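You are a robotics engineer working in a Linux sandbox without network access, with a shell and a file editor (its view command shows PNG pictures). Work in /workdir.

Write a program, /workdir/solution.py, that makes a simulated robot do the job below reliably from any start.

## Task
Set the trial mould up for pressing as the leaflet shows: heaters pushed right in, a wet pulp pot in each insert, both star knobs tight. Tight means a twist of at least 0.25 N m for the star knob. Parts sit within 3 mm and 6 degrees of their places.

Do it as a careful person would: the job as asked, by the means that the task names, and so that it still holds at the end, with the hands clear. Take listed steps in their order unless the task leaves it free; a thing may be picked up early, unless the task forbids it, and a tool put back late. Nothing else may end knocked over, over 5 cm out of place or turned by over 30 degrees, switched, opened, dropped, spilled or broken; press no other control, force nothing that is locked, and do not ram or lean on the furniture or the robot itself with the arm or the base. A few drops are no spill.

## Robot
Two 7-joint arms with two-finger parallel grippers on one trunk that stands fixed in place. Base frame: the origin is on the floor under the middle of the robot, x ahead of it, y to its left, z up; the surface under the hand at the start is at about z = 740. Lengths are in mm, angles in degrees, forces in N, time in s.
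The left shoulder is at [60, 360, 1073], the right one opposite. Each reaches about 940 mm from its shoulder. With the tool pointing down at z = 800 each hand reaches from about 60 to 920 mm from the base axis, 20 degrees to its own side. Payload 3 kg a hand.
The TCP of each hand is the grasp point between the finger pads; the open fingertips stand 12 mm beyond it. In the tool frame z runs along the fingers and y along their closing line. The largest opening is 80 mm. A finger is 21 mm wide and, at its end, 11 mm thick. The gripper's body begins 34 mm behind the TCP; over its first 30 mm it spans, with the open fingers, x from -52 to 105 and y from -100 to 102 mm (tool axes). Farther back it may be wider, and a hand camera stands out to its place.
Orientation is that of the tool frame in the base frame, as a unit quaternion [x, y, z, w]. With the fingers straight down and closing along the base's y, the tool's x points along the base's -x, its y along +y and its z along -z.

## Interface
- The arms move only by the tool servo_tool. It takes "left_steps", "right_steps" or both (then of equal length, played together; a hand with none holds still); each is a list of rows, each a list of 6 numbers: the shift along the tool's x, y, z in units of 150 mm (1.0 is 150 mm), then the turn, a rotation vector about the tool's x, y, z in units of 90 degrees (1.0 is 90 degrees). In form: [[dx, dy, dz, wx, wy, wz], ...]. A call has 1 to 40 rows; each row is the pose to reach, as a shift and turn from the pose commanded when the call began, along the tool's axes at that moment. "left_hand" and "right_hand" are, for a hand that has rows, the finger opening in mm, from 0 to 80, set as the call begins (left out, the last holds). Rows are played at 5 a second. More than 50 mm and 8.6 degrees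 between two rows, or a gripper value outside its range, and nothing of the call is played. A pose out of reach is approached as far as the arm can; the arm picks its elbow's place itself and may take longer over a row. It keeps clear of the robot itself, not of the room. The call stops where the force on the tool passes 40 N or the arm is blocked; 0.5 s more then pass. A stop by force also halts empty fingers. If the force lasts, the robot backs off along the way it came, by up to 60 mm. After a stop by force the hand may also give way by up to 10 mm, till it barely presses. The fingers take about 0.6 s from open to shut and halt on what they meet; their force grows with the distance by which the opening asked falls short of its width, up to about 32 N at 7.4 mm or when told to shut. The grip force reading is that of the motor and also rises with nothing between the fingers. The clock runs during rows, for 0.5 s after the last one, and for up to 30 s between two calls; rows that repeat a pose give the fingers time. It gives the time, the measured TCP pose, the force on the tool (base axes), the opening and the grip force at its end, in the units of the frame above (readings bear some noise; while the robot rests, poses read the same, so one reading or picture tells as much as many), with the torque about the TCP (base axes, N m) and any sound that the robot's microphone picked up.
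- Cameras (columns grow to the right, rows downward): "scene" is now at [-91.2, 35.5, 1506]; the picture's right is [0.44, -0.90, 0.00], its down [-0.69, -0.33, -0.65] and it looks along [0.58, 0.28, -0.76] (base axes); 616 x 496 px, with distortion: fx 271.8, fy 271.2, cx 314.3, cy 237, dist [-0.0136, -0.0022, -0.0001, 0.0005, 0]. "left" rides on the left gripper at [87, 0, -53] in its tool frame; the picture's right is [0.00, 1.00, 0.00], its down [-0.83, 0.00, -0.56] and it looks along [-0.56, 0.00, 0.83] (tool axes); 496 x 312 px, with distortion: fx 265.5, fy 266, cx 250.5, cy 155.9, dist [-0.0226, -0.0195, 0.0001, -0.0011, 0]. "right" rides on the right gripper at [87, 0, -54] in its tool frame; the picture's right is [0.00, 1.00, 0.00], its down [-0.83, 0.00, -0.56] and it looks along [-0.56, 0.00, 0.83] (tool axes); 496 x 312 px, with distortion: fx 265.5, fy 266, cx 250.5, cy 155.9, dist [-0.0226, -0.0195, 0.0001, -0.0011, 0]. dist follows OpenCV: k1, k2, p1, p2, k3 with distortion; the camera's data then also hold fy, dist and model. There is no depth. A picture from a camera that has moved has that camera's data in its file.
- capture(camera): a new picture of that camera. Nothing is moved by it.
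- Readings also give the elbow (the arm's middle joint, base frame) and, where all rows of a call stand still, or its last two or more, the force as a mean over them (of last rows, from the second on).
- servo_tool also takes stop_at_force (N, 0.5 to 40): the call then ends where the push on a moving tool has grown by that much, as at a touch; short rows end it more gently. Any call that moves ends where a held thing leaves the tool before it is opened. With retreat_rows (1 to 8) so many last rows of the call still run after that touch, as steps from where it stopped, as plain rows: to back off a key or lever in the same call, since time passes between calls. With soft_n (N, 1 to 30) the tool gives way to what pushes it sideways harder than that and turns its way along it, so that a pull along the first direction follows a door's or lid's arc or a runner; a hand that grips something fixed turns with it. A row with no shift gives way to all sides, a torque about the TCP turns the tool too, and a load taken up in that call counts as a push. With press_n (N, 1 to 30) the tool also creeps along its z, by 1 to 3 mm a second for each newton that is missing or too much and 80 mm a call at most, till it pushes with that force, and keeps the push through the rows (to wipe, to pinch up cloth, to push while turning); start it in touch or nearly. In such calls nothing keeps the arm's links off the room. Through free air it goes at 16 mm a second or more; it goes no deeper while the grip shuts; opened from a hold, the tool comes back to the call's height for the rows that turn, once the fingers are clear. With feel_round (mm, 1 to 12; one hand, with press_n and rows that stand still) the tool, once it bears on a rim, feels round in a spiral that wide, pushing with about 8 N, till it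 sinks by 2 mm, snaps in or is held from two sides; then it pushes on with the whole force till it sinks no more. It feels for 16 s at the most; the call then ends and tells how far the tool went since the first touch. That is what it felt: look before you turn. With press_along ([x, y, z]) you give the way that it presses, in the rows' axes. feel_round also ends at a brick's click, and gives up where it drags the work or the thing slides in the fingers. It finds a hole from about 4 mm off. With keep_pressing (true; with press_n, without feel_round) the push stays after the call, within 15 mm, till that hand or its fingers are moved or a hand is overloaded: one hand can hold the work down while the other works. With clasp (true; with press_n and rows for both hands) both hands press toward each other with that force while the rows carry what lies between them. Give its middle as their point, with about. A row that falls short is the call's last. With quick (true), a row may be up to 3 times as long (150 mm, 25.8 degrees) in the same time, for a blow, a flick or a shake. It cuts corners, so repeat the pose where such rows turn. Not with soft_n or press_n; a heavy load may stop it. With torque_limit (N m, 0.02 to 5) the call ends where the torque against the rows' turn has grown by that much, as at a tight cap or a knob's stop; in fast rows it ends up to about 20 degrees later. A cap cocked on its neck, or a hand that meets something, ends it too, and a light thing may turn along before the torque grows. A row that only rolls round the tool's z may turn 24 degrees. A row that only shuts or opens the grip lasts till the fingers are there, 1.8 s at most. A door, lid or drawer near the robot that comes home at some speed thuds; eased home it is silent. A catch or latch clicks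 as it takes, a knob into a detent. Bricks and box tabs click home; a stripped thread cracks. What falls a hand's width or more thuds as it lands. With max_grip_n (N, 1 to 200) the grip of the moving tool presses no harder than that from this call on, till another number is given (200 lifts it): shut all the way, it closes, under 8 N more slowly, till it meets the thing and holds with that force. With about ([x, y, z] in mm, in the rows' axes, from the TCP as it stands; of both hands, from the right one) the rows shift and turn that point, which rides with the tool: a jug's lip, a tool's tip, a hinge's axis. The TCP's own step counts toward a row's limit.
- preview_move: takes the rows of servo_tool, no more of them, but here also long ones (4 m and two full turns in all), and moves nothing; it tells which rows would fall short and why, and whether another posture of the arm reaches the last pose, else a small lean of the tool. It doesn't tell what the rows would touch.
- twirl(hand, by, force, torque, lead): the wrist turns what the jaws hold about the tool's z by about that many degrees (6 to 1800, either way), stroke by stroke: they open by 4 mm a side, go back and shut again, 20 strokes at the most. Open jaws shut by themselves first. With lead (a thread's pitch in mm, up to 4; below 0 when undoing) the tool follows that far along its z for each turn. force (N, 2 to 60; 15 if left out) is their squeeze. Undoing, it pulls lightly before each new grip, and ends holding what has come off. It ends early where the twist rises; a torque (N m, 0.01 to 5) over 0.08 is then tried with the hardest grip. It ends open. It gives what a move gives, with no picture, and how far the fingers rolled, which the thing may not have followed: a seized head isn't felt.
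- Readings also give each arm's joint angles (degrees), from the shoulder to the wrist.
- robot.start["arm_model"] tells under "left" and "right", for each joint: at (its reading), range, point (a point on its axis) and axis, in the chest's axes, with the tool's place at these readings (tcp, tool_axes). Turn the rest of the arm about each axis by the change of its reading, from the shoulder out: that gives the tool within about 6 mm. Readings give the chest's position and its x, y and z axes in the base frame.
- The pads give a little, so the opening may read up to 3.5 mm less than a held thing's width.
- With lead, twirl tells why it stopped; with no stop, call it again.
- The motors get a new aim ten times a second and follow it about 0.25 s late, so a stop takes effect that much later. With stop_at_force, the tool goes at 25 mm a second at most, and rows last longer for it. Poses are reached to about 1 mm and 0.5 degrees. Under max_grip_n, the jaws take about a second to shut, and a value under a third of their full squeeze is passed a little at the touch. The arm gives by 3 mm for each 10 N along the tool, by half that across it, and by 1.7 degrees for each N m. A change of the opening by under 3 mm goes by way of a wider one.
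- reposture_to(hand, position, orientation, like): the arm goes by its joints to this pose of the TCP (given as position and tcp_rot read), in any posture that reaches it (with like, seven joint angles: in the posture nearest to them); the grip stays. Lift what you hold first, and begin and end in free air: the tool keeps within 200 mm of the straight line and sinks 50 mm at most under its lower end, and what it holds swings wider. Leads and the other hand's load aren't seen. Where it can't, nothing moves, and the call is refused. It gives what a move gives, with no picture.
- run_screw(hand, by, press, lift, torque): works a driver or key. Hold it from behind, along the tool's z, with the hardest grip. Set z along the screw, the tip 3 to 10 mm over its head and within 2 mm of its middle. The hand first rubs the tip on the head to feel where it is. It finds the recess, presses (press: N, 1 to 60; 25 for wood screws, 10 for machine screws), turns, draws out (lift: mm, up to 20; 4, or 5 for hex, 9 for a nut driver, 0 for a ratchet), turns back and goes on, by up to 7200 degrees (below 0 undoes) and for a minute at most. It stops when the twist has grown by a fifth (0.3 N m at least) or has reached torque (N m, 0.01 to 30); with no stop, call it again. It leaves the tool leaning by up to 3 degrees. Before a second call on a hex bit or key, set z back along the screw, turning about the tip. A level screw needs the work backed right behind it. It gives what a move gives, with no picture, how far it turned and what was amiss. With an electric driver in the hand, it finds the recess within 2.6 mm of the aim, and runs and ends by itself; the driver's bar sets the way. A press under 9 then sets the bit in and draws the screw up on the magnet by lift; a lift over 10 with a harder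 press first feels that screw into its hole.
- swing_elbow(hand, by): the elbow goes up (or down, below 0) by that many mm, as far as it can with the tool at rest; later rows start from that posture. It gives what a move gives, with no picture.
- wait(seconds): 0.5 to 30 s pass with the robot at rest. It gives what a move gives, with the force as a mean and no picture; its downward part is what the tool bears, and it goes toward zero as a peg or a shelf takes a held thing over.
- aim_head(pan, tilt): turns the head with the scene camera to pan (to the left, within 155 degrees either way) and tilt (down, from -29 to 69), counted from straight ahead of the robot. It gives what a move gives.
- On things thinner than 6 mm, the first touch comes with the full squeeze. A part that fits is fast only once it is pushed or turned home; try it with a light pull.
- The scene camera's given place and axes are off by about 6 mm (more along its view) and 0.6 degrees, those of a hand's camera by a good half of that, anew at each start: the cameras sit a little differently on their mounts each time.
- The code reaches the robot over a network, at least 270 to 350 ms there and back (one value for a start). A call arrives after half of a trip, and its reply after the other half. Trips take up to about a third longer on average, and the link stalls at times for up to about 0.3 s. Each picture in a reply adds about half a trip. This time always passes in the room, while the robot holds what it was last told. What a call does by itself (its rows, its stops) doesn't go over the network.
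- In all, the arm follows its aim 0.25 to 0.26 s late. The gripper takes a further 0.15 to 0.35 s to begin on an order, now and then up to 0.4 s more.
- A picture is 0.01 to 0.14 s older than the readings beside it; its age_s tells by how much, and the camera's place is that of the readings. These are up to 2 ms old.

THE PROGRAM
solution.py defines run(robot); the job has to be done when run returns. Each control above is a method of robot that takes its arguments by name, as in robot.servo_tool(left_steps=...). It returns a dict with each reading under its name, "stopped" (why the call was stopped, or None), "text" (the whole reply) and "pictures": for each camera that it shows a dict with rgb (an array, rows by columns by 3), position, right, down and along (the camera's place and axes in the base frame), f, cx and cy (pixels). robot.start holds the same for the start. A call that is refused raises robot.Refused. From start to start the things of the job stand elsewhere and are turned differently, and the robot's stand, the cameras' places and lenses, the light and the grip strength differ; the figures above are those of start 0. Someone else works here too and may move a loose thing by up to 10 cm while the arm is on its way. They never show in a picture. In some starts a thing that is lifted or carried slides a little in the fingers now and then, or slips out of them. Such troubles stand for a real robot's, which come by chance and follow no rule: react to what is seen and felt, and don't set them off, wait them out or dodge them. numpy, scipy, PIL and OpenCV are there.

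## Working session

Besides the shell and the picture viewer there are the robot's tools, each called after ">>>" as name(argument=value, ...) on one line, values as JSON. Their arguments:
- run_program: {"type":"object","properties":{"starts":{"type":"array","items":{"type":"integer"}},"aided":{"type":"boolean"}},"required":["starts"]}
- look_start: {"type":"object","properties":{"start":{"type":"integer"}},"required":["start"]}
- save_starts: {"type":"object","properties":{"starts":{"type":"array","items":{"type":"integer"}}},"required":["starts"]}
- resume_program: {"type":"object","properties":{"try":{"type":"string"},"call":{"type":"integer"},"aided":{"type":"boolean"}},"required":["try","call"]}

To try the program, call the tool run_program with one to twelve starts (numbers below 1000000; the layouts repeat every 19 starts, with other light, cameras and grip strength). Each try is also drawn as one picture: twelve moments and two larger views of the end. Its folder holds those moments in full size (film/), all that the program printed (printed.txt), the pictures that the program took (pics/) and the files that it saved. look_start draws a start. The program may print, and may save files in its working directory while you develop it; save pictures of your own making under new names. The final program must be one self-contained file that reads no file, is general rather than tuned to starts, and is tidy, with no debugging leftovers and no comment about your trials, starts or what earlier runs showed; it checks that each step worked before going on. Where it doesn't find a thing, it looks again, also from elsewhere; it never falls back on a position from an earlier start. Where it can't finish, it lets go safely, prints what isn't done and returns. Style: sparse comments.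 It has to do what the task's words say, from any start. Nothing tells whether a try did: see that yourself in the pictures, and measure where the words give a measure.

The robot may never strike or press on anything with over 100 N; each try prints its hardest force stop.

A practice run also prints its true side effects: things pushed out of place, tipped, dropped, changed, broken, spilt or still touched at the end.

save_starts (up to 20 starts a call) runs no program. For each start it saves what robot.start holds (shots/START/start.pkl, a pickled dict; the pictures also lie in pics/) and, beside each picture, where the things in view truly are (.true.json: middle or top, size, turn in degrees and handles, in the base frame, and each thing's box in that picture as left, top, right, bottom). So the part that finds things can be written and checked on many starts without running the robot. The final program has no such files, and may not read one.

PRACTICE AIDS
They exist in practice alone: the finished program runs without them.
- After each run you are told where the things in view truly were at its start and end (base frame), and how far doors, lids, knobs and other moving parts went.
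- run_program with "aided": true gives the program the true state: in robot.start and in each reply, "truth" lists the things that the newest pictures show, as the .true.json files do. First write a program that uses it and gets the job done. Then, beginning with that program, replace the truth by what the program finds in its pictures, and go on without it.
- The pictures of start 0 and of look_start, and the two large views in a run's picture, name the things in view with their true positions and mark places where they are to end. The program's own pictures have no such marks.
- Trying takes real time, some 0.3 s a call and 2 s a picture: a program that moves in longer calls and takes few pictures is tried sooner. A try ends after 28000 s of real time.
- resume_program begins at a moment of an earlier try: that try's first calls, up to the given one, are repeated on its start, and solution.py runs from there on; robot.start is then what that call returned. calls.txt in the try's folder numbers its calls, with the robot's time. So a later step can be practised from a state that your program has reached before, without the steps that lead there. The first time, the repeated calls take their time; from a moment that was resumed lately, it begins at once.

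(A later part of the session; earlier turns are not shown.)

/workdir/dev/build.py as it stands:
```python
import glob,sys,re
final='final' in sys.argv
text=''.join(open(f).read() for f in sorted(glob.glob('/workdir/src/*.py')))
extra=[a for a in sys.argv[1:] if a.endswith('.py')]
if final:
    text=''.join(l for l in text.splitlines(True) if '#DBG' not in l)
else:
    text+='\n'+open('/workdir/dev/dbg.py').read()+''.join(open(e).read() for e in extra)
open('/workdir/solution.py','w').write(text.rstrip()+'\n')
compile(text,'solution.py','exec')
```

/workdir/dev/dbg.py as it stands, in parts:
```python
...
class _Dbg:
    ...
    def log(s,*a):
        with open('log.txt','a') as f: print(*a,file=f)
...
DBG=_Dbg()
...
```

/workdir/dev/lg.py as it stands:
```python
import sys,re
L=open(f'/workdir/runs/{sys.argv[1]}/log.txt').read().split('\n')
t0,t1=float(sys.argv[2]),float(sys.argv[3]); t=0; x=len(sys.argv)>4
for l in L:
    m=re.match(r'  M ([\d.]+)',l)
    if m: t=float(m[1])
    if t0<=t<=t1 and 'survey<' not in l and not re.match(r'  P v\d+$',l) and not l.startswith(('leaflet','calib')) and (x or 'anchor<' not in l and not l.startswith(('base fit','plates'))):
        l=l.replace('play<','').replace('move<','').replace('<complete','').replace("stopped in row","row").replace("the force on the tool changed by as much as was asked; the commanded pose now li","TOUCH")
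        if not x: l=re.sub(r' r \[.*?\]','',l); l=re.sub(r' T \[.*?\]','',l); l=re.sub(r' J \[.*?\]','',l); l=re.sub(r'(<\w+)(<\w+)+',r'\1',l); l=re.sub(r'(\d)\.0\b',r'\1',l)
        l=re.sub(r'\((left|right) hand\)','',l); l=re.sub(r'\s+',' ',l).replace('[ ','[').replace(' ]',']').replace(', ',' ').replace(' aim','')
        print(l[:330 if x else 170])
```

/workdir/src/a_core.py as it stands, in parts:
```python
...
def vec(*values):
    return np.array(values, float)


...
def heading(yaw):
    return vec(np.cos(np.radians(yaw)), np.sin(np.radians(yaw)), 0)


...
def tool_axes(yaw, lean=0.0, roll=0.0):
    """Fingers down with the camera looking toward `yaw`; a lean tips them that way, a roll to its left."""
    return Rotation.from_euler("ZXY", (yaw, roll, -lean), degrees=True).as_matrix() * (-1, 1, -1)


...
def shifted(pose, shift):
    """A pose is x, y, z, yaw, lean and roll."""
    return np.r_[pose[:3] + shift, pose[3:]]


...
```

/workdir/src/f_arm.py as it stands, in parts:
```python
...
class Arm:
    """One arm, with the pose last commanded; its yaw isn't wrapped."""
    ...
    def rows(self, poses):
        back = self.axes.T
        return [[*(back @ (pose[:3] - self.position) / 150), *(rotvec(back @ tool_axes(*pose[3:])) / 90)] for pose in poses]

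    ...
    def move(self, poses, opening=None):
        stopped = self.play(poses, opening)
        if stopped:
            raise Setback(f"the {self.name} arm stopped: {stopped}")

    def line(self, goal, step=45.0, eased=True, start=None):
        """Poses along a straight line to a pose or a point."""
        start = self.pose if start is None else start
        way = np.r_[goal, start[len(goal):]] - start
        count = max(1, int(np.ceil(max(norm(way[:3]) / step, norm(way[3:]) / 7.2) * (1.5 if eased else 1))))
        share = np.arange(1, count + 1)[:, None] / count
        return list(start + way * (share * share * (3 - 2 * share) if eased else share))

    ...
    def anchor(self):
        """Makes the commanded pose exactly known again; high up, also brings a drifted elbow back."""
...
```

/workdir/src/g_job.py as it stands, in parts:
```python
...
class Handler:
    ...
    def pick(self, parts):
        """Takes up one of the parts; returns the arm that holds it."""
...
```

```bash
cd /workdir; grep -h "touch<pick" runs/04[06]*/log.txt runs/050*/log.txt | python3 -c "
import sys,re,numpy as np
for l in sys.stdin:
    m=re.search(r' ([lr]) play<touch<pick.*? aim \[(.*?)\] (\S+) (\S+) (\S+) d \[(.*?)\].* J \[(.*?)\]',l)
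    if not m: continue
    p=np.array(m[2].split(),float); s=1 if m[1]=='l' else -1
    r=np.hypot(p[0]-60,p[1]-360*s)
    if r<385: print(m[1],p,round(r),m[3],m[4],m[5],'|',m[7],'FAIL' if 'out of reach' in l else '')
" | sort -t']' -k2 -n
cat > dev/ex29.py <<'E'

def run(robot):
    arm=Arm(robot,'left'); arm.anchor()
    arm.move(arm.line(vec(520,350,915,-90,0,0)))
    arm.anchor()
    first=True
    for b in (-50,-25,0,25,50):
      for lean in (0,-15,-30,15):
        out=[]
        for r in range(230,391,20):
            p=arm.shoulder+r*heading(b); yaw=b
            g=np.r_[p[:2],770,yaw,lean,0]; a=shifted(g,-48*tool_axes(*g[3:])[:,2]); top=np.r_[a[:2],860,a[3:]]
            poses=arm.line(top,25,False)+arm.line(a,15,False,top)+arm.line(g,10,False,a)
            try: rep=robot.preview_move(left_steps=arm.rows(poses[-40:]))
            except robot.Refused as e: print(e); return
            if first: print(rep.keys(),rep['text']); first=False
            DBG.log(b,lean,r,len(poses),rep['text'][:400].replace('\n',' | '))
E
python3 dev/build.py dev/ex29.py
```

```text
l [300.8 504.8 770. ] 281 -90 0 0 | 56, 33, -61, 164, 92, 29, -184 
l [346.7 389.1 770. ] 288 -90 0 0 | -136, -17, 150, 164, 79, 9, -154 
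l [315.6 497.2 770. ] 290 -30 -0 -0 | 43, -3, -78, 174, -20, 7, -45 FAIL
l [316.3 496.6 770. ] 290 0 -0 -0 | 38, -3, -73, 174, -22, 8, -13 FAIL
l [316.3 497.6 770. ] 291 -60 0 0 | 48, -2, -81, 174, -15, 7, -78 FAIL
l [316.8 496.1 770. ] 291 30 -0 0 | 42, -3, -77, 174, -21, 8, 16 FAIL
l [317.2 496.6 770. ] 291 -60 0 -0 | 48, -2, -82, 174, -17, 7, -77 FAIL
l [316.7 498.8 770. ] 292 -90 0 0 | 43, -2, -77, 174, -20, 7, -104 FAIL
l [317.3 497.1 770. ] 292 -90 -0 0 | 36, -4, -73, 174, -28, 8, -99 FAIL
l [317.8 497.2 770. ] 292 -120 0 0 | 50, -2, -85, 174, -21, 7, -134 FAIL
l [317.9 499.1 770. ] 293 -120 0 0 | 51, -2, -84, 174, -17, 7, -137 FAIL
l [367.2 369.2 770. ] 307 -80 0 0 | 0, 12, 2, 169, 14, -1, -92 
l [370.9 379.8 770. ] 312 -90 0 0 | -4, 13, 0, 169, -4, -2, -91 
l [357.2 230.2 770. ] 324 -60 0 0 | -6, 16, 16, 162, -56, 5, 5 
r [ 363.2 -223.5  767.5] 333 1 0 0 | 13, 15, 4, 163, -32, 2, 46 
l [385.7 267.1 770. ] 339 -40 0 0 | 13, 14, 1, 164, -8, 2, -18 
l [401.5 384.6 770. ] 342 -60 0 0 | -6, 15, 1, 164, -5, 2, -61 
l [403.2 334.3 770. ] 344 -120 -50 -0 | 21, 19, 0, 155, -94, 49, -8 
l [393.7 447.2 770. ] 345 -70 0 0 | -15, 15, 0, 163, -1, 3, -84 
r [ 297.4 -109.4  767.5] 345 -1 0 0 | 40, 16, 2, 162, -18, 2, 61 
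l [333.2 573.2 770. ] 347 -90 0 0 | -36, 15, -1, 163, 6, 2, -132 
l [377.9 498.6 770. ] 347 -90 0 0 | -24, 15, 0, 163, 1, 2, -114 
l [359.5 181.9 770. ] 348 -90 0 0 | 16, 16, 7, 161, -30, 4, -38 
r [ 341.1 -151.4  767.5] 350 8 0 0 | 30, 16, 3, 162, -14, 3, 39 
l [411.5 327.  770. ] 353 -30 0 0 | 3, 15, 1, 162, -9, 3, -18 
l [379.2 169.2 770. ] 372 -90 0 0 | 17, 17, 8, 158, -24, 6, -41 
l [415.2 480.2 770. ] 375 -30 0 0 | -18, 17, 0, 158, 2, 5, -50 
l [420.8 472.7 771. ] 378 -90 0 0 | -21, 17, 2, 158, -5, 6, -104 
l [420.6 476.1 770. ] 379 -90 0 0 | -26, 17, 5, 157, -13, 6, -98 
l [420.5 484.5 771. ] 381 -90 0 0 | -11, 17, -5, 157, 16, 6, -121 
r [ 371.9 -139.4  767.5] 382 -4 0 0 | 29, 18, 4, 156, -11, 6, 47 
r [334.  -93.9 767.5] 382 8 0 0 | 35, 18, 6, 156, -15, 6, 47 
```

>>> run_program(starts=[83], aided=true)

```text
start 83: the program ran to its end; ended at 59 s after 182 calls; force stops 0; side effects: none; picture: runs/051_start83/film.png
truly, at the start (base frame, mm): cartridge heater middle [416.0, -25.0, 764.0], turned -94.0 degrees; cavity insert middle [367.0, 367.0, 760.0], turned -52.0 degrees; wet pulp pot middle [482.0, 402.0, 756.0], turned -38.0 degrees; cartridge heater middle [412.0, -83.0, 764.0], turned -94.0 degrees; cavity insert middle [317.0, 496.0, 760.0], turned 169.0 degrees; wet pulp pot middle [485.0, 517.0, 756.0], turned -130.0 degrees; cartridge heater middle [408.0, -141.0, 764.0], turned -94.0 degrees; cavity insert middle [328.0, 665.0, 760.0], turned 110.0 degrees; wet pulp pot middle [455.0, 651.0, 756.0], turned 34.0 degrees; heat sensor middle [518.0, -148.0, 759.0], turned -56.0 degrees; punch plate middle [648.0, 469.0, 760.0], turned -90.0 degrees; stop sleeve middle [354.0, 213.0, 758.0], turned 177.0 degrees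; stop sleeve middle [318.0, 49.0, 758.0], turned 36.0 degrees; star knob middle [464.0, -240.0, 749.0], turned 122.0 degrees; star knob middle [574.0, -266.0, 749.0], turned -178.0 degrees; mould base middle [505.0, 200.0, 794.0], turned -90.0 degrees
truly, at the end (base frame, mm): cartridge heater middle [416.0, -25.0, 764.0], turned -94.0 degrees; cavity insert middle [367.0, 367.0, 760.0], turned -52.0 degrees; wet pulp pot middle [482.0, 402.0, 756.0], turned -38.0 degrees; cartridge heater middle [412.0, -83.0, 764.0], turned -94.0 degrees; cavity insert middle [317.0, 496.0, 760.0], turned 169.0 degrees; wet pulp pot middle [485.0, 517.0, 756.0], turned -130.0 degrees; cartridge heater middle [408.0, -141.0, 764.0], turned -94.0 degrees; cavity insert middle [328.0, 665.0, 760.0], turned 110.0 degrees; wet pulp pot middle [455.0, 651.0, 756.0], turned 34.0 degrees; heat sensor middle [518.0, -148.0, 759.0], turned -56.0 degrees; punch plate middle [648.0, 469.0, 760.0], turned -90.0 degrees; stop sleeve middle [354.0, 213.0, 758.0], turned 177.0 degrees; stop sleeve middle [318.0, 49.0, 758.0], turned 36.0 degrees; star knob middle [464.0, -240.0, 749.0], turned 122.0 degrees; star knob middle [574.0, -266.0, 749.0], turned -178.0 degrees; mould base middle [505.0, 200.0, 794.0], turned -90.0 degrees
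dict_keys(['stopped', 'text', 'left hand would fall short', 'truth', 'pictures']) left hand would fall short: row 12, 13, 14, 15, 16, 17, 18, 19, 20, 21, 22, 23 (row 12: joint 4 at its end (1 is at the shoulder); short by 9.0 mm and 1.0 degrees; another posture of the arm reaches the last pose)
```

```bash
cd /workdir; cut -c1-330 runs/051_start83/log.txt | sed -n '1,14p'
```

```text
  M 0.9 l anchor aim [ 543.4  185.5 1039.4] 0 -0 0 d [0. 0. 0.] r [ 0.  0. -0.] F [0.2, 0.5, 0.4] T [-0.04, -0.02, -0.02] w 80.2 0.0 J [14, -4, 5, 128, 0, 56, 20] 
  M 5.5 l play<move aim [520. 350. 915.] -90 0 0 d [ 1.  -0.1  0.3] r [-0.   0.2 -0. ] F [-0.2, -0.5, -0.6] T [0.0, 0.02, 0.0] w 80.2 0.1 J [8, 0, -6, 144, 0, 35, -89] 
-50 0 230 23 left hand would fall short: row 12, 13, 14, 15, 16, 17, 18, 19, 20, 21, 22, 23 (row 12: joint 4 at its end (1 is at the shoulder); short by 9.0 mm and 1.0 degrees; another posture of the arm reaches the last pose)
-50 0 250 23 left hand would fall short: row 14, 15, 16, 17, 18 (row 14: joint 4 at its end (1 is at the shoulder); short by 10.0 mm and 1.0 degrees; another posture of the arm reaches the last pose)
-50 0 270 23 every row is in reach
-50 0 290 23 every row is in reach
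-50 0 310 23 every row is in reach
-50 0 330 23 every row is in reach
-50 0 350 23 every row is in reach
-50 0 370 23 every row is in reach
-50 0 390 23 every row is in reach
-50 -15 230 23 every row is in reach
-50 -15 250 23 every row is in reach
-50 -15 270 23 every row is in reach
```

```bash
cd /workdir; python3 - <<'E'
import re
T={}
for l in open('runs/051_start83/log.txt'):
    m=re.match(r'(-?\d+) (-?\d+) (\d+) \d+ (.*)',l)
    if m: T.setdefault((int(m[2]),int(m[1])),[]).append('ok ' if 'every row' in m[4] else 'j4 ' if 'joint 4' in m[4] else 'bdy' if 'body' in m[4] else 'j'+re.search(r'joint (\d)',m[4])[1]+' ' if 'joint' in m[4] else '?  ')
print(' '*10,*range(230,391,20))
for k in sorted(T): print(f'{k[0]:4} {k[1]:4} ',*T[k])
E
grep -n "STEP 6" -B3 -A8 runs/050_start83/log.txt | cut -c1-260 | head -40; grep "300.8 504.8\|346.7 389.1" runs/04*/log.txt runs/050*/log.txt | cut -c1-100
```

```text
           230 250 270 290 310 330 350 370 390
 -30  -50  ok  ok  ok  ok  ok  ok  ok  ok  ok 
 -30  -25  ok  ok  ok  ok  ok  ok  ok  ok  ok 
 -30    0  ok  ok  ok  ok  ok  ok  ok  ok  ok 
 -30   25  ok  ok  ok  ok  ok  ok  ok  ok  ok 
 -30   50  ok  ok  ok  ok  ok  ok  ok  ok  ok 
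 -15  -50  ok  ok  ok  ok  ok  ok  ok  ok  ok 
 -15  -25  ok  ok  ok  ok  ok  ok  ok  ok  ok 
 -15    0  ok  ok  ok  ok  ok  ok  ok  ok  ok 
 -15   25  ok  ok  ok  ok  ok  ok  ok  ok  ok 
 -15   50  ok  ok  ok  ok  ok  ok  ok  ok  ok 
   0  -50  j4  j4  ok  ok  ok  ok  ok  ok  ok 
   0  -25  j4  j4  ok  ok  ok  ok  ok  ok  ok 
   0    0  j4  j4  ok  ok  ok  ok  ok  ok  ok 
   0   25  j4  j4  ok  ok  ok  ok  ok  ok  ok 
   0   50  j2  j4  ok  ok  ok  ok  ok  ok  ok 
  15  -50  j4  j4  j4  j4  ok  ok  ok  ok  ok 
  15  -25  j4  j4  j4  j4  ok  ok  ok  ok  ok 
  15    0  j4  j4  j4  j4  ok  ok  ok  ok  ok 
  15   25  j4  j4  j4  j4  ok  ok  ok  ok  ok 
  15   50  j4  j4  j4  j4  ok  ok  ok  ok  ok 
281-  P v055 heater [477.0, 200.0, 764.0] y-90 t90 heater [477.0, 264.0, 764.0] y-90 t90 insert [505.0, 200.0, 800.0] y101 t0 d base [505.0, 200.0, 794.0] y-90 t0
282-base fit [504.21 199.95   0.03  -0.09] 0.94 90
283-misplaced insert [array([0.19, 0.82, 0.  ])]
284:STEP 6 insert (0.0, 64.0, 780.0)
285-grasp left insert [315.47 493.52 770.   -90.    -0.     0.  ] 0 3
286-  M 470.6 l play<move<travel<pick aim [315.5 493.5 818. ] -90 0 0 d [-1.6 -3.1  0.2] r [ 0.  -0.2 -0.2] F [0.2, 0.5, -1.1] T [0.0, 0.02, 0.03] w 72.3 0.1 J [30, -7, -69, 174, -36, 10, -94] 
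287-  P v056 insert [317.0, 496.0, 760.0] y169 t0
288-sight insert [317.35 497.14 740.  ] [1.87 3.62 0.  ] 0.95 [0. 0. 0.]
289-grasp left insert [317.35 497.14 770.   -90.    -0.     0.  ] 0 4
290-  M 473.5 l play<move<pick<fetch aim [317.3 497.1 808.4] -90 0 0 d [-1.6 -2.7  5.6] r [ 0.  -0.2 -0.2] F [-0.4, 0.3, 0.1] T [-0.02, 0.02, -0.04] w 72.3 0.0 J [36, -4, -73, 174, -28, 8, -99] ["left hand out of reach, approached as far as the arm can: row 2 
291-  M 474.5 l play<touch<pick<fetch aim [317.3 497.1 770. ] -90 -0 0 d [-1.5 -2.7 44. ] r [-0.  0.  0.] F [-0.1, 0.2, -0.2] T [0.0, -0.01, 0.01] w 72.3 0.0 J [36, -4, -73, 174, -28, 8, -99] ["left hand out of reach, approached as far as the arm can: row 1 (r
292-SETBACK grasp failed
--
375-leaflet (array([712., 200., 740.]), 2) 2.3
376-plates [(array([647., 468., 780.]), np.float64(0.95), array([-90.,   0.,   0.])), (array([647., 468., 780.]), np.float64(0.95), array([-90.,   0.,   0.])), (array([647., 468., 780.]), np.float64(0.95), array([-90.,   0.,   0.])), (array([647., 468., 780.])
377-BENCH [505.18 199.69   0.  ] -0.0 [('insert', [318.0, 496.0, 740.0], 0, 0, 0), ('pot', [485.0, 517.0, 740.0], 0, 0, 0), ('pot', [482.0, 402.0, 740.0], 0, 0, 0), ('pot', [457.0, 651.0, 740.0], 0, 0, 0), ('sleeve', [318.0, 49.0, 740.0], 0, 0, 0), ('sleeve', 
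378:STEP 6 insert (0.0, 64.0, 780.0)
379-  M 585.2 r anchor<travel<park<engage aim [381.9 -40.  977.2] 0 -34 0 d [-1.   0.2  0.2] r [ 0.  -0.  -0.3] F [0.7, -0.5, -0.1] T [0.01, -0.01, -0.01] w 19.7 0.0 J [22, 7, 15, 124, 19, 78, 29] 
380-  M 590.1 r play<move<travel<park aim [ 400. -500.  980.] -0 0 0 d [-2.2 -0.8  0.3] r [ 0.1 -0.1 -0.1] F [0.1, 0.2, 0.4] T [-0.02, -0.03, -0.02] w 19.7 0.0 J [-3, -26, -20, 158, -12, 47, -14] 
381-  M 595.2 l play<move<travel<view_base aim [505.2 298.7 915. ] -90 0 0 d [ 1.1  0.7 -0.8] r [ 0.2  0.2 -0.1] F [0.7, 0.6, -0.3] T [0.01, -0.01, 0.02] w 80.0 0.0 J [12, -1, -5, 146, 0, 35, -82] 
382-  P v074 heater [477.0, 264.0, 764.0] y-90 t90
383-base fit [504.72 198.29  -0.24  -0.05] 0.97 107
384-misplaced insert []
385-  M 597.4 l play<move<travel<view_base aim [530.1 273.1 915. ] -90 0 0 d [0.2 0.5 1.4] r [0.2 0.2 0.1] F [-0.3, -0.9, 0.5] T [0.0, 0.0, 0.02] w 80.0 0.0 J [14, 3, -3, 141, 0, 36, -80] 
386-  P v075
runs/046_start80/log.txt:  M 453.6 l play<move<pick<fetch aim [346.7 389.1 808.4] -90 0 0 d [ 0.6 -0
runs/046_start80/log.txt:  M 456.3 l play<touch<pick<fetch aim [346.7 389.1 770. ] -90 0 0 d [ 0.3 -
runs/046_start80/log.txt:  M 458.5 l play<grip<pick<fetch aim [346.7 389.1 770. ] -90 0 0 d [-0.  -0
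runs/046_start80/log.txt:  M 493.7 l play<move<pick<fetch aim [300.8 504.8 808.4] -90 0 0 d [-1.   0
runs/046_start80/log.txt:  M 496.3 l play<touch<pick<fetch aim [300.8 504.8 770. ] -90 0 0 d [-0.1 -
runs/046_start80/log.txt:  M 498.9 l play<grip<pick<fetch aim [300.8 504.8 770. ] -90 0 0 d [-0.1 -1
```

```bash
cd /workdir; python3 dev/lg.py 050_start86 900 1330 x | grep -v "survey\|base fit\|anchor<" | cut -c1-420 | head -70; grep -h "tighten" runs/050_start8[57]/log.txt | cut -c1-30,150-420
```

```text
 M 970.9 r tighten<fit_knob<advance<persist [605.6 141.4 856.9] -68 0 -0 d [0.8 -4.7 2.3] r [-0.1 0.2 -0.] F [0.2 -0.2 -0.6] T [0.01 0.02 0.03] w 55.7 0.0 J [49 49 -9 77 8 55 106] ['fingers rolled: 900.0' 'strokes: 6']
 M 1031.2 r tighten<fit_knob<advance<persist [606.4 136.7 859.2] -68 0 -0 d [-0.7 3. 4.2] r [0.4 -0.1 0.6] F [0.2 0.6 0.2] T [0.0 -0.03 -0.01] w 55.7 0.1 J [49 48 -8 77 8 55 106] ['fingers rolled: 720.0' 'strokes: 5']
 M 1092.1 r tighten<fit_knob<advance<persist [605.7 139.7 863.4] -67 -0 -0 d [1. -1. 0.9] r [0.2 0. -0.3] F [-0.1 -0.4 0.1] T [0.0 0.01 0.02] w 54.3 0.0 J [48 48 -8 77 8 55 106] ['fingers rolled: 720.0' 'strokes: 5']
 M 1093.4 r glide<rise [606.7 138.7 900.] -68 -0 -0 d [-0.7 -0.3 0.3] r [-0. 0.2 0.] F [0.4 -0.1 -1.2] T [0.02 -0.02 -0.01] w 54.3 0.1 J [49 45 -9 77 8 58 106] 
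SETBACK the star knob doesn't get tight
 M 1102.1 r travel<park [400. -500. 980.] -0 0 0 d [0.4 1. -1.] r [0. 0. -0.1] F [0.4 0.8 -0.5] T [0.0 -0.01 0.03] w 54.3 0.1 J [9 -28 -33 158 -20 48 -7] 
 P v075 block [495.0 -160.0 749.0] y-90 t0
 P v079 sleeve [605.0 140.0 810.0] y-172 t0 r knob [605.0 140.0 846.0] y67 t0
BENCH [603.73 249.64 0.] -0.1 [('r knob' [648.0 -58.0 740.0] 0 0 0)]
STEP 13 star knob (0.0 -110.0 838.0)
 M 1140.0 r travel<park [400. -500. 980.] -0 0 0 d [-0.2 -0.7 0.3] r [-0.1 -0.1 0.1] F [-0.1 -0.8 0.3] T [-0.01 -0.02 -0.01] w 20.2 0.1 J [-1 -26 -22 158 -13 47 -12] 
 M 1148.1 l travel<view_base [603.6 174.6 915.] -90 0 0 d [-0.3 0.9 -0.8] r [-0.2 0. -0.1] F [0.3 -0.3 0.3] T [0.01 0.0 0.0] w 79.6 0.0 J [0 17 19 122 -8 42 -66] 
 P v084 heater [577.0 186.0 764.0] y-90 t90 insert [605.0 186.0 800.0] y99 t0 lp pot [604.0 185.0 810.0] y-58 t0 sleeve [605.0 140.0 810.0] y-172 t0 r knob [605.0 140.0 846.0] y67 t0
misplaced star knob [array([1.72 1.67 0.])]
 M 1151.1 l travel<tighten [603.8 139.7 892.] -90 0 0 d [0.7 0.7 0.2] r [-0.2 0. -0.1] F [-0.7 0.4 0.0] T [-0.01 0.01 0.01] w 55.5 0.1 J [4 22 19 119 -10 40 -61] 
 M 1153.8 l touch<tighten<mend [603.8 139.7 855.] -90 0 0 d [0.2 -0.3 -0.3] r [-0.1 -0.1 -0.1] F [-0.4 -0.9 0.1] T [-0.02 0.02 0.0] w 55.5 0.0 J [5 26 17 119 -12 36 -60] 
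 M 1216.6 l tighten<mend<advance<persist [603.8 139.7 855.] -90 0 0 d [2.5 -1.1 5.] r [-0. -0.4 -128.7] F [-1.1 -0.5 1.2] T [0.04 0.0 -0.03] w 55.4 0.1 J [-20 33 43 117 -33 42 -175] ['fingers rolled: 660.0' 'strokes: 7' 'stopped: the twist at the wrist rose to the torque asked for']
 M 1217.9 l glide<rise [606.3 138.6 900.] -219 -0 0 d [-0.5 1.3 -1.] r [0. -0. 0.] F [-0.6 -0.2 -0.3] T [-0.04 0.0 -0.01] w 55.4 0.0 J [-23 29 47 118 -29 45 -177] 
 M 1225.6 l travel<view_base [603.8 174.7 915.] -90 0 0 d [0.1 0.4 -0.1] r [-0.1 0.1 -0.1] F [-0.7 0.2 -0.1] T [0.01 0.01 0.0] w 79.9 0.1 J [28 17 -10 122 4 42 -74] 
 P v085 heater [577.0 186.0 764.0] y-90 t90 insert [605.0 186.0 800.0] y99 t0 lp pot [604.0 185.0 810.0] y-58 t0 sleeve [605.0 140.0 810.0] y-172 t0 r knob [605.0 140.0 846.0] y67 t0
misplaced star knob [array([0.86 2.03 0.])]
STEP 14 star knob (0.0 110.0 838.0)
grasp left star knob [648.27 -57.78 754. -40. -0. 0.] 0 3
 M 1231.3 l travel<pick [648.3 -57.8 802.] -40 0 0 d [1.3 1.3 0.9] r [0. 0.1 0.] F [-0.9 -0.5 0.2] T [0.0 0.01 0.0] w 56.3 0.1 J [45 51 -12 82 13 48 -12] 
 P v086 r knob [650.0 -57.0 749.0] y-9 t0
sight star knob [649.38 -55.76 740.] [1.11 2.03 0.] 0.97 [0. 0. 0.]
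grasp left star knob [649.38 -55.76 754. -40. -0. 0.] 0 4
 M 1234.5 l pick<fetch [649.4 -55.8 792.4] -40 0 0 d [-0.2 -0.4 0.8] r [0. 0. -0.1] F [0.0 0.0 0.3] T [0.01 0.06 0.02] w 56.3 0.1 J [45 52 -12 82 13 47 -12] 
 M 1237.1 l touch<pick<fetch [649.4 -55.8 754.] -40 0 0 d [0.2 -0.2 -0.5] r [0. 0. -0.1] F [0.7 -0.1 0.5] T [0.01 -0.03 0.03] w 56.3 0.1 J [44 57 -11 80 14 45 -12] 
 M 1239.2 l grip<pick<fetch [649.4 -55.8 754.] -40 0 0 d [0.1 0.1 -0.7] r [0. 0. -0.1] F [-0.3 -0.3 0.3] T [0.03 0.0 -0.02] w 36.5 20.4 J [44 57 -11 80 14 45 -12] 
 P v087 r knob [650.0 -57.0 749.0] y-9 t0
 M 1246.6 l travel<present [604.1 359.8 900.] -90 0 0 d [1. -0.3 -0.2] r [0. 0.2 0.2] F [0.5 0.9 -1.5] T [-0.03 0.01 0.0] w 36.5 19.4 J [15 14 -14 128 6 38 -94] 
 P v088 sleeve [606.0 360.0 810.0] y-60 t0 r knob [604.0 359.0 895.0] y-59 t0
 M 1248.8 l glide<present [604.4 359.9 869.5] -90 0 0 d [-0. 0.4 1.] r [0. 0.2 0.2] F [0.2 0.4 0.5] T [0.0 -0.02 0.01] w 36.5 19.7 J [14 18 -14 128 7 34 -95] 
 M 1251.3 l touch<fit_knob<advance [604.4 359.9 851.5] -90 0 0 d [1. -0.6 7.8] r [-0.1 0.1 0.2] F [0.4 0.5 -0.3] T [0.01 0.03 -0.04] w 36.5 19.5 J [14 19 -13 128 8 33 -95] ['row 8 : TOUCH']
 M 1316.3 l tighten<fit_knob<advance<persist [604.4 359.9 859.3] -90 0 0 d [1. -0.7 -1.9] r [-0.1 0.1 -0.6] F [-0.6 0.0 -0.2] T [-0.01 0.05 -0.02] w 55.7 0.0 J [-19 20 18 128 -11 33 -83] ['fingers rolled: 900.0' 'strokes: 7']
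  M 732.4 r tighten<fit_knob<a.02] w 55.2 0.0 J [21, 45, 16, 85, -16, 51, -46] ['fingers rolled: 900.0', 'strokes: 7']
  M 793.3 r tighten<fit_knob<a, 0.02, -0.01] w 55.6 0.1 J [44, 46, -12, 84, 11, 52, 111] ['fingers rolled: 890.0', 'strokes: 6']
  M 856.4 r tighten<fit_knob<a, -0.04, 0.01] w 54.7 0.1 J [18, 47, 21, 84, -20, 53, -57] ['fingers rolled: 415.0', 'strokes: 6', 'stopped: the twist at the wrist rose to the torque asked for']
  M 1032.8 l tighten<fit_knob<2, 0.01] w 56.8 0.0 J [-7, 28, 17, 115, -12, 39, -74] ['fingers rolled: 900.0', 'strokes: 7']
  M 1103.8 l tighten<fit_knob< 0.02] w 56.5 0.1 J [-9, 28, 19, 115, -13, 39, -74] ['fingers rolled: 900.0', 'strokes: 7']
  M 1159.1 l tighten<fit_knob<0.01, 0.01] w 56.0 0.0 J [-4, 28, 14, 115, -9, 39, -47] ['fingers rolled: 504.0', 'strokes: 6', 'stopped: the twist at the wrist rose to the torque asked for']
  M 874.8 r tighten<fit_knob<a01, 0.01] w 55.1 0.1 J [50, 35, -19, 104, 16, 44, 114] ['fingers rolled: 900.0', 'strokes: 6']
  M 943.5 r tighten<fit_knob<a4, -0.01] w 55.6 0.0 J [46, 34, -14, 105, 12, 42, 117] ['fingers rolled: 900.0', 'strokes: 6']
  M 995.4 r tighten<fit_knob<a0.03, 0.0] w 54.7 0.0 J [19, 34, 14, 105, -12, 41, -16] ['fingers rolled: 390.0', 'strokes: 5', 'stopped: the twist at the wrist rose to the torque asked for']
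  M 1141.7 l tighten<fit_knob<1, -0.01] w 54.8 0.1 J [-5, 24, 20, 123, -13, 36, -67] ['fingers rolled: 900.0', 'strokes: 7']
  M 1210.7 l tighten<fit_knob<, -0.02] w 54.8 0.0 J [-6, 24, 21, 123, -14, 36, -69] ['fingers rolled: 900.0', 'strokes: 7']
  M 1241.9 l tighten<fit_knob< 0.02, -0.02] w 54.7 0.0 J [-28, 31, 43, 122, -34, 41, -183] ['fingers rolled: 307.0', 'strokes: 4', 'stopped: the twist at the wrist rose to the torque asked for']
```

```bash
cd /workdir && wc -l src/*.py dev/dbg.py && cat src/a_core.py
```

```text
   87 src/a_core.py
  221 src/b_view.py
   56 src/c_calib.py
  444 src/d_find.py
  218 src/e_bench.py
  277 src/f_arm.py
  534 src/g_job.py
   24 dev/dbg.py
 1861 total
"""Sets the trial mould up for pressing, in the leaflet's order: heaters, sensor,
inserts, pots, stop sleeves, punch plate, star knobs. Millimetres and degrees."""
from dataclasses import dataclass, replace
from itertools import product

import cv2
import numpy as np
from scipy import ndimage
from scipy.optimize import least_squares
from scipy.spatial.transform import Rotation

TABLE = 740.0
EX, EY, EZ = np.eye(3)


def vec(*values):
    return np.array(values, float)


def at_height(point, z):
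    return vec(point[0], point[1], z)


def norm(v):
    return float(np.linalg.norm(v))


def wrap(angle, period=360.0):
    return (angle + period / 2) % period - period / 2


def turn(rotvec):
    return Rotation.from_rotvec(rotvec, degrees=True).as_matrix()


def rotvec(matrix):
    return Rotation.from_matrix(matrix).as_rotvec(degrees=True)


def heading(yaw):
    return vec(np.cos(np.radians(yaw)), np.sin(np.radians(yaw)), 0)


def bearing(v):
    return float(np.degrees(np.arctan2(v[1], v[0])))


def tool_axes(yaw, lean=0.0, roll=0.0):
    """Fingers down with the camera looking toward `yaw`; a lean tips them that way, a roll to its left."""
    return Rotation.from_euler("ZXY", (yaw, roll, -lean), degrees=True).as_matrix() * (-1, 1, -1)


def tool_angles(axes):
    yaw, roll, pitch = Rotation.from_matrix(axes * (-1, 1, -1)).as_euler("ZXY", degrees=True)
    return vec(yaw, -pitch, roll)


def shifted(pose, shift):
    """A pose is x, y, z, yaw, lean and roll."""
    return np.r_[pose[:3] + shift, pose[3:]]


def circle(centre, radius, n, u=EX, v=EY):
    """Points on a circle, and their tangents."""
    a = np.arange(n)[:, None] * 2 * np.pi / n
    return centre + radius * (np.cos(a) * u + np.sin(a) * v), np.cos(a) * v - np.sin(a) * u


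def segment(a, b, n):
    a, b = vec(*a), vec(*b)
    return a + (np.arange(n)[:, None] + 0.5) / n * (b - a), np.tile((b - a) / norm(b - a), (n, 1))


def join(curves):
    return np.vstack([c[0] for c in curves]), np.vstack([c[1] for c in curves])


def corners(low, high):
    return np.array([(x, y, z) for x in (low[0], high[0]) for y in (low[1], high[1])
                     for z in (low[2], high[2])], float)


def drum(foot, radius, height):
    ring = circle(foot, radius, 16)[0]
    return np.vstack([ring, ring + height * EZ])
```

```bash
cd /workdir && ls src dev runs | head -150; cat dev/dbg.py; cat dev/build.py; cat dev/ed.py
```

```text
dev:
build.py
dbg.py
ed.py
ex1.py
ex10.py
ex11.py
ex12.py
ex13.py
ex14.py
ex15.py
ex16.py
ex17.py
ex18.py
ex19.py
ex2.py
ex20.py
ex21.py
ex22.py
ex23.py
ex24.py
ex25.py
ex26.py
ex27.py
ex28.py
ex29.py
ex3.py
ex4.py
ex5.py
ex6.py
ex7.py
ex8.py
ex9.py
ld.py
lg.py
lgl.py
lib0.py
lib1.py
mont.py
pr.py
show.py
st.py
vis0.py

runs:
002_start1
003_start8
004_start8
005_start27
005_start8
006_start8
007_start8
008_start8
009_start8
010_start8
011_start27
011_start8
012_start27
013_start27
014_start27
015_start27
016_start27
017_start27
018_start27
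018_start46
018_start65
018_start8
019_start19
019_start20
019_start21
019_start22
019_start23
019_start24
019_start25
019_start26
019_start28
019_start29
020_start19
020_start20
020_start21
020_start22
020_start23
020_start24
020_start25
020_start26
020_start27
020_start28
021_start19
021_start21
021_start22
021_start27
022_start19
022_start21
022_start27
023_start29
023_start30
023_start31
023_start32
023_start33
023_start35
023_start36
023_start37
024_start20
024_start32
024_start35
025_start35
026_start35
027_start22
027_start34
028_start34
028_start35
029_start21
029_start26
029_start34
029_start35
030_start20
030_start34
031_start20
031_start24
031_start34
032_start20
032_start24
032_start34
033_start20
034_start20
034_start24
034_start34
035_start20
035_start24
035_start34
036_start39
036_start43
036_start53
037_start39
037_start43
037_start53
038_start39
038_start43
039_start24
039_start43
039_start53
040_start58
040_start62
040_start72
041_start35
042_start35
043_start21
044_start26
045_start26
046_start76
import pickle, time
class _Dbg:
    def __init__(s): s.n=0; s.truth=None; s.quiet=False; s.budget=10
    def log(s,*a):
        with open('log.txt','a') as f: print(*a,file=f)
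    def move(s,a):
        r=a.reply; p,R=a.measured; s.clock=r['clock']
        extra=[l[:110] for l in r['text'].split('\n') if l and not l.startswith(('left_','right_','chest','head','clock','left joints','right joints','stops so far'))]
        import sys
        f=sys._getframe(2); names=[]
        while f and len(names)<4 and f.f_code.co_name!='run': names.append(f.f_code.co_name); f=f.f_back
        s.log(f"  M {r['clock']:.1f} {a.name[0]} {'<'.join(names)} aim",np.round(a.position,1),f"{a.pose[3]:.0f} {a.pose[4]:.0f} {a.pose[5]:.0f} d",np.round(p-a.position,1),'r',np.round(rotvec(R@a.axes.T),1),'F',a.reading('contact_force'),'T',a.reading('wrist_torque'),'w',a.width,a.reading('gripper_force'),'J',np.round(a.reading('joint angles')).astype(int).tolist(),extra or '')
    def picture(s,a,r):
        s.n+=1; s.truth=r.get('truth')
        pic=dict(r['pictures'][a.name]); pic['rgb']=cv2.imencode('.png',pic['rgb'][:,:,::-1])[1].tobytes()
        pickle.dump(dict(pic=pic,truth=s.truth,hand=a.name,aim=(a.position,a.axes,a.pose[3],a.pose[4]),anchored=a.anchored,measured=a.measured,width=a.width,mount=a.mount,tint=a.tint,load=a.load and a.load.part.kind.name,clock=a.reply['clock']),open(f'v{s.n:03d}.pkl','wb'))
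        s.log(f"  P v{s.n:03d}",*[f"{t['name'][-6:]} {t['centre']} y{t['yaw']:.0f} t{t['tilt']}" for t in (s.truth or []) if norm((vec(*t['centre'])-a.position)[:2])<45])
    def bench(s,b):
        s.log('BENCH',b.base.centre,round(b.base.yaw,1),[(p.kind.name[-6:],p.place.round().tolist(),round(p.yaw),round(p.pitch),round(p.roll)) for p in b.parts])
    def setback(s,e):
        s.log('SETBACK',e); print(f"{s.clock:.0f} SB",str(e)[:70]); s.budget-=1
        if s.budget<0: raise RuntimeError('dev budget')
DBG=_Dbg()
np.set_printoptions(precision=2,suppress=True,linewidth=200)
import glob,sys,re
final='final' in sys.argv
text=''.join(open(f).read() for f in sorted(glob.glob('/workdir/src/*.py')))
extra=[a for a in sys.argv[1:] if a.endswith('.py')]
if final:
    text=''.join(l for l in text.splitlines(True) if '#DBG' not in l)
else:
    text+='\n'+open('/workdir/dev/dbg.py').read()+''.join(open(e).read() for e in extra)
open('/workdir/solution.py','w').write(text.rstrip()+'\n')
compile(text,'solution.py','exec')
def sub(f,a,b):
    f='/workdir/src/'+{'a':'a_core','b':'b_view','c':'c_calib','d':'d_find','e':'e_bench','f':'f_arm','g':'g_job'}[f]+'.py'
    s=open(f).read(); assert s.count(a)==1,(f,a,s.count(a)); open(f,'w').write(s.replace(a,b))
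def cut(f,a,b,new=''):
    f='/workdir/src/'+{'a':'a_core','b':'b_view','c':'c_calib','d':'d_find','e':'e_bench','f':'f_arm','g':'g_job'}[f]+'.py'
    s=open(f).read(); assert s.count(a)==1,(f,a,s.count(a)); i=s.index(a); j=s.index(b,i+len(a)) if b else len(s); open(f,'w').write(s[:i]+new+s[j:])
```

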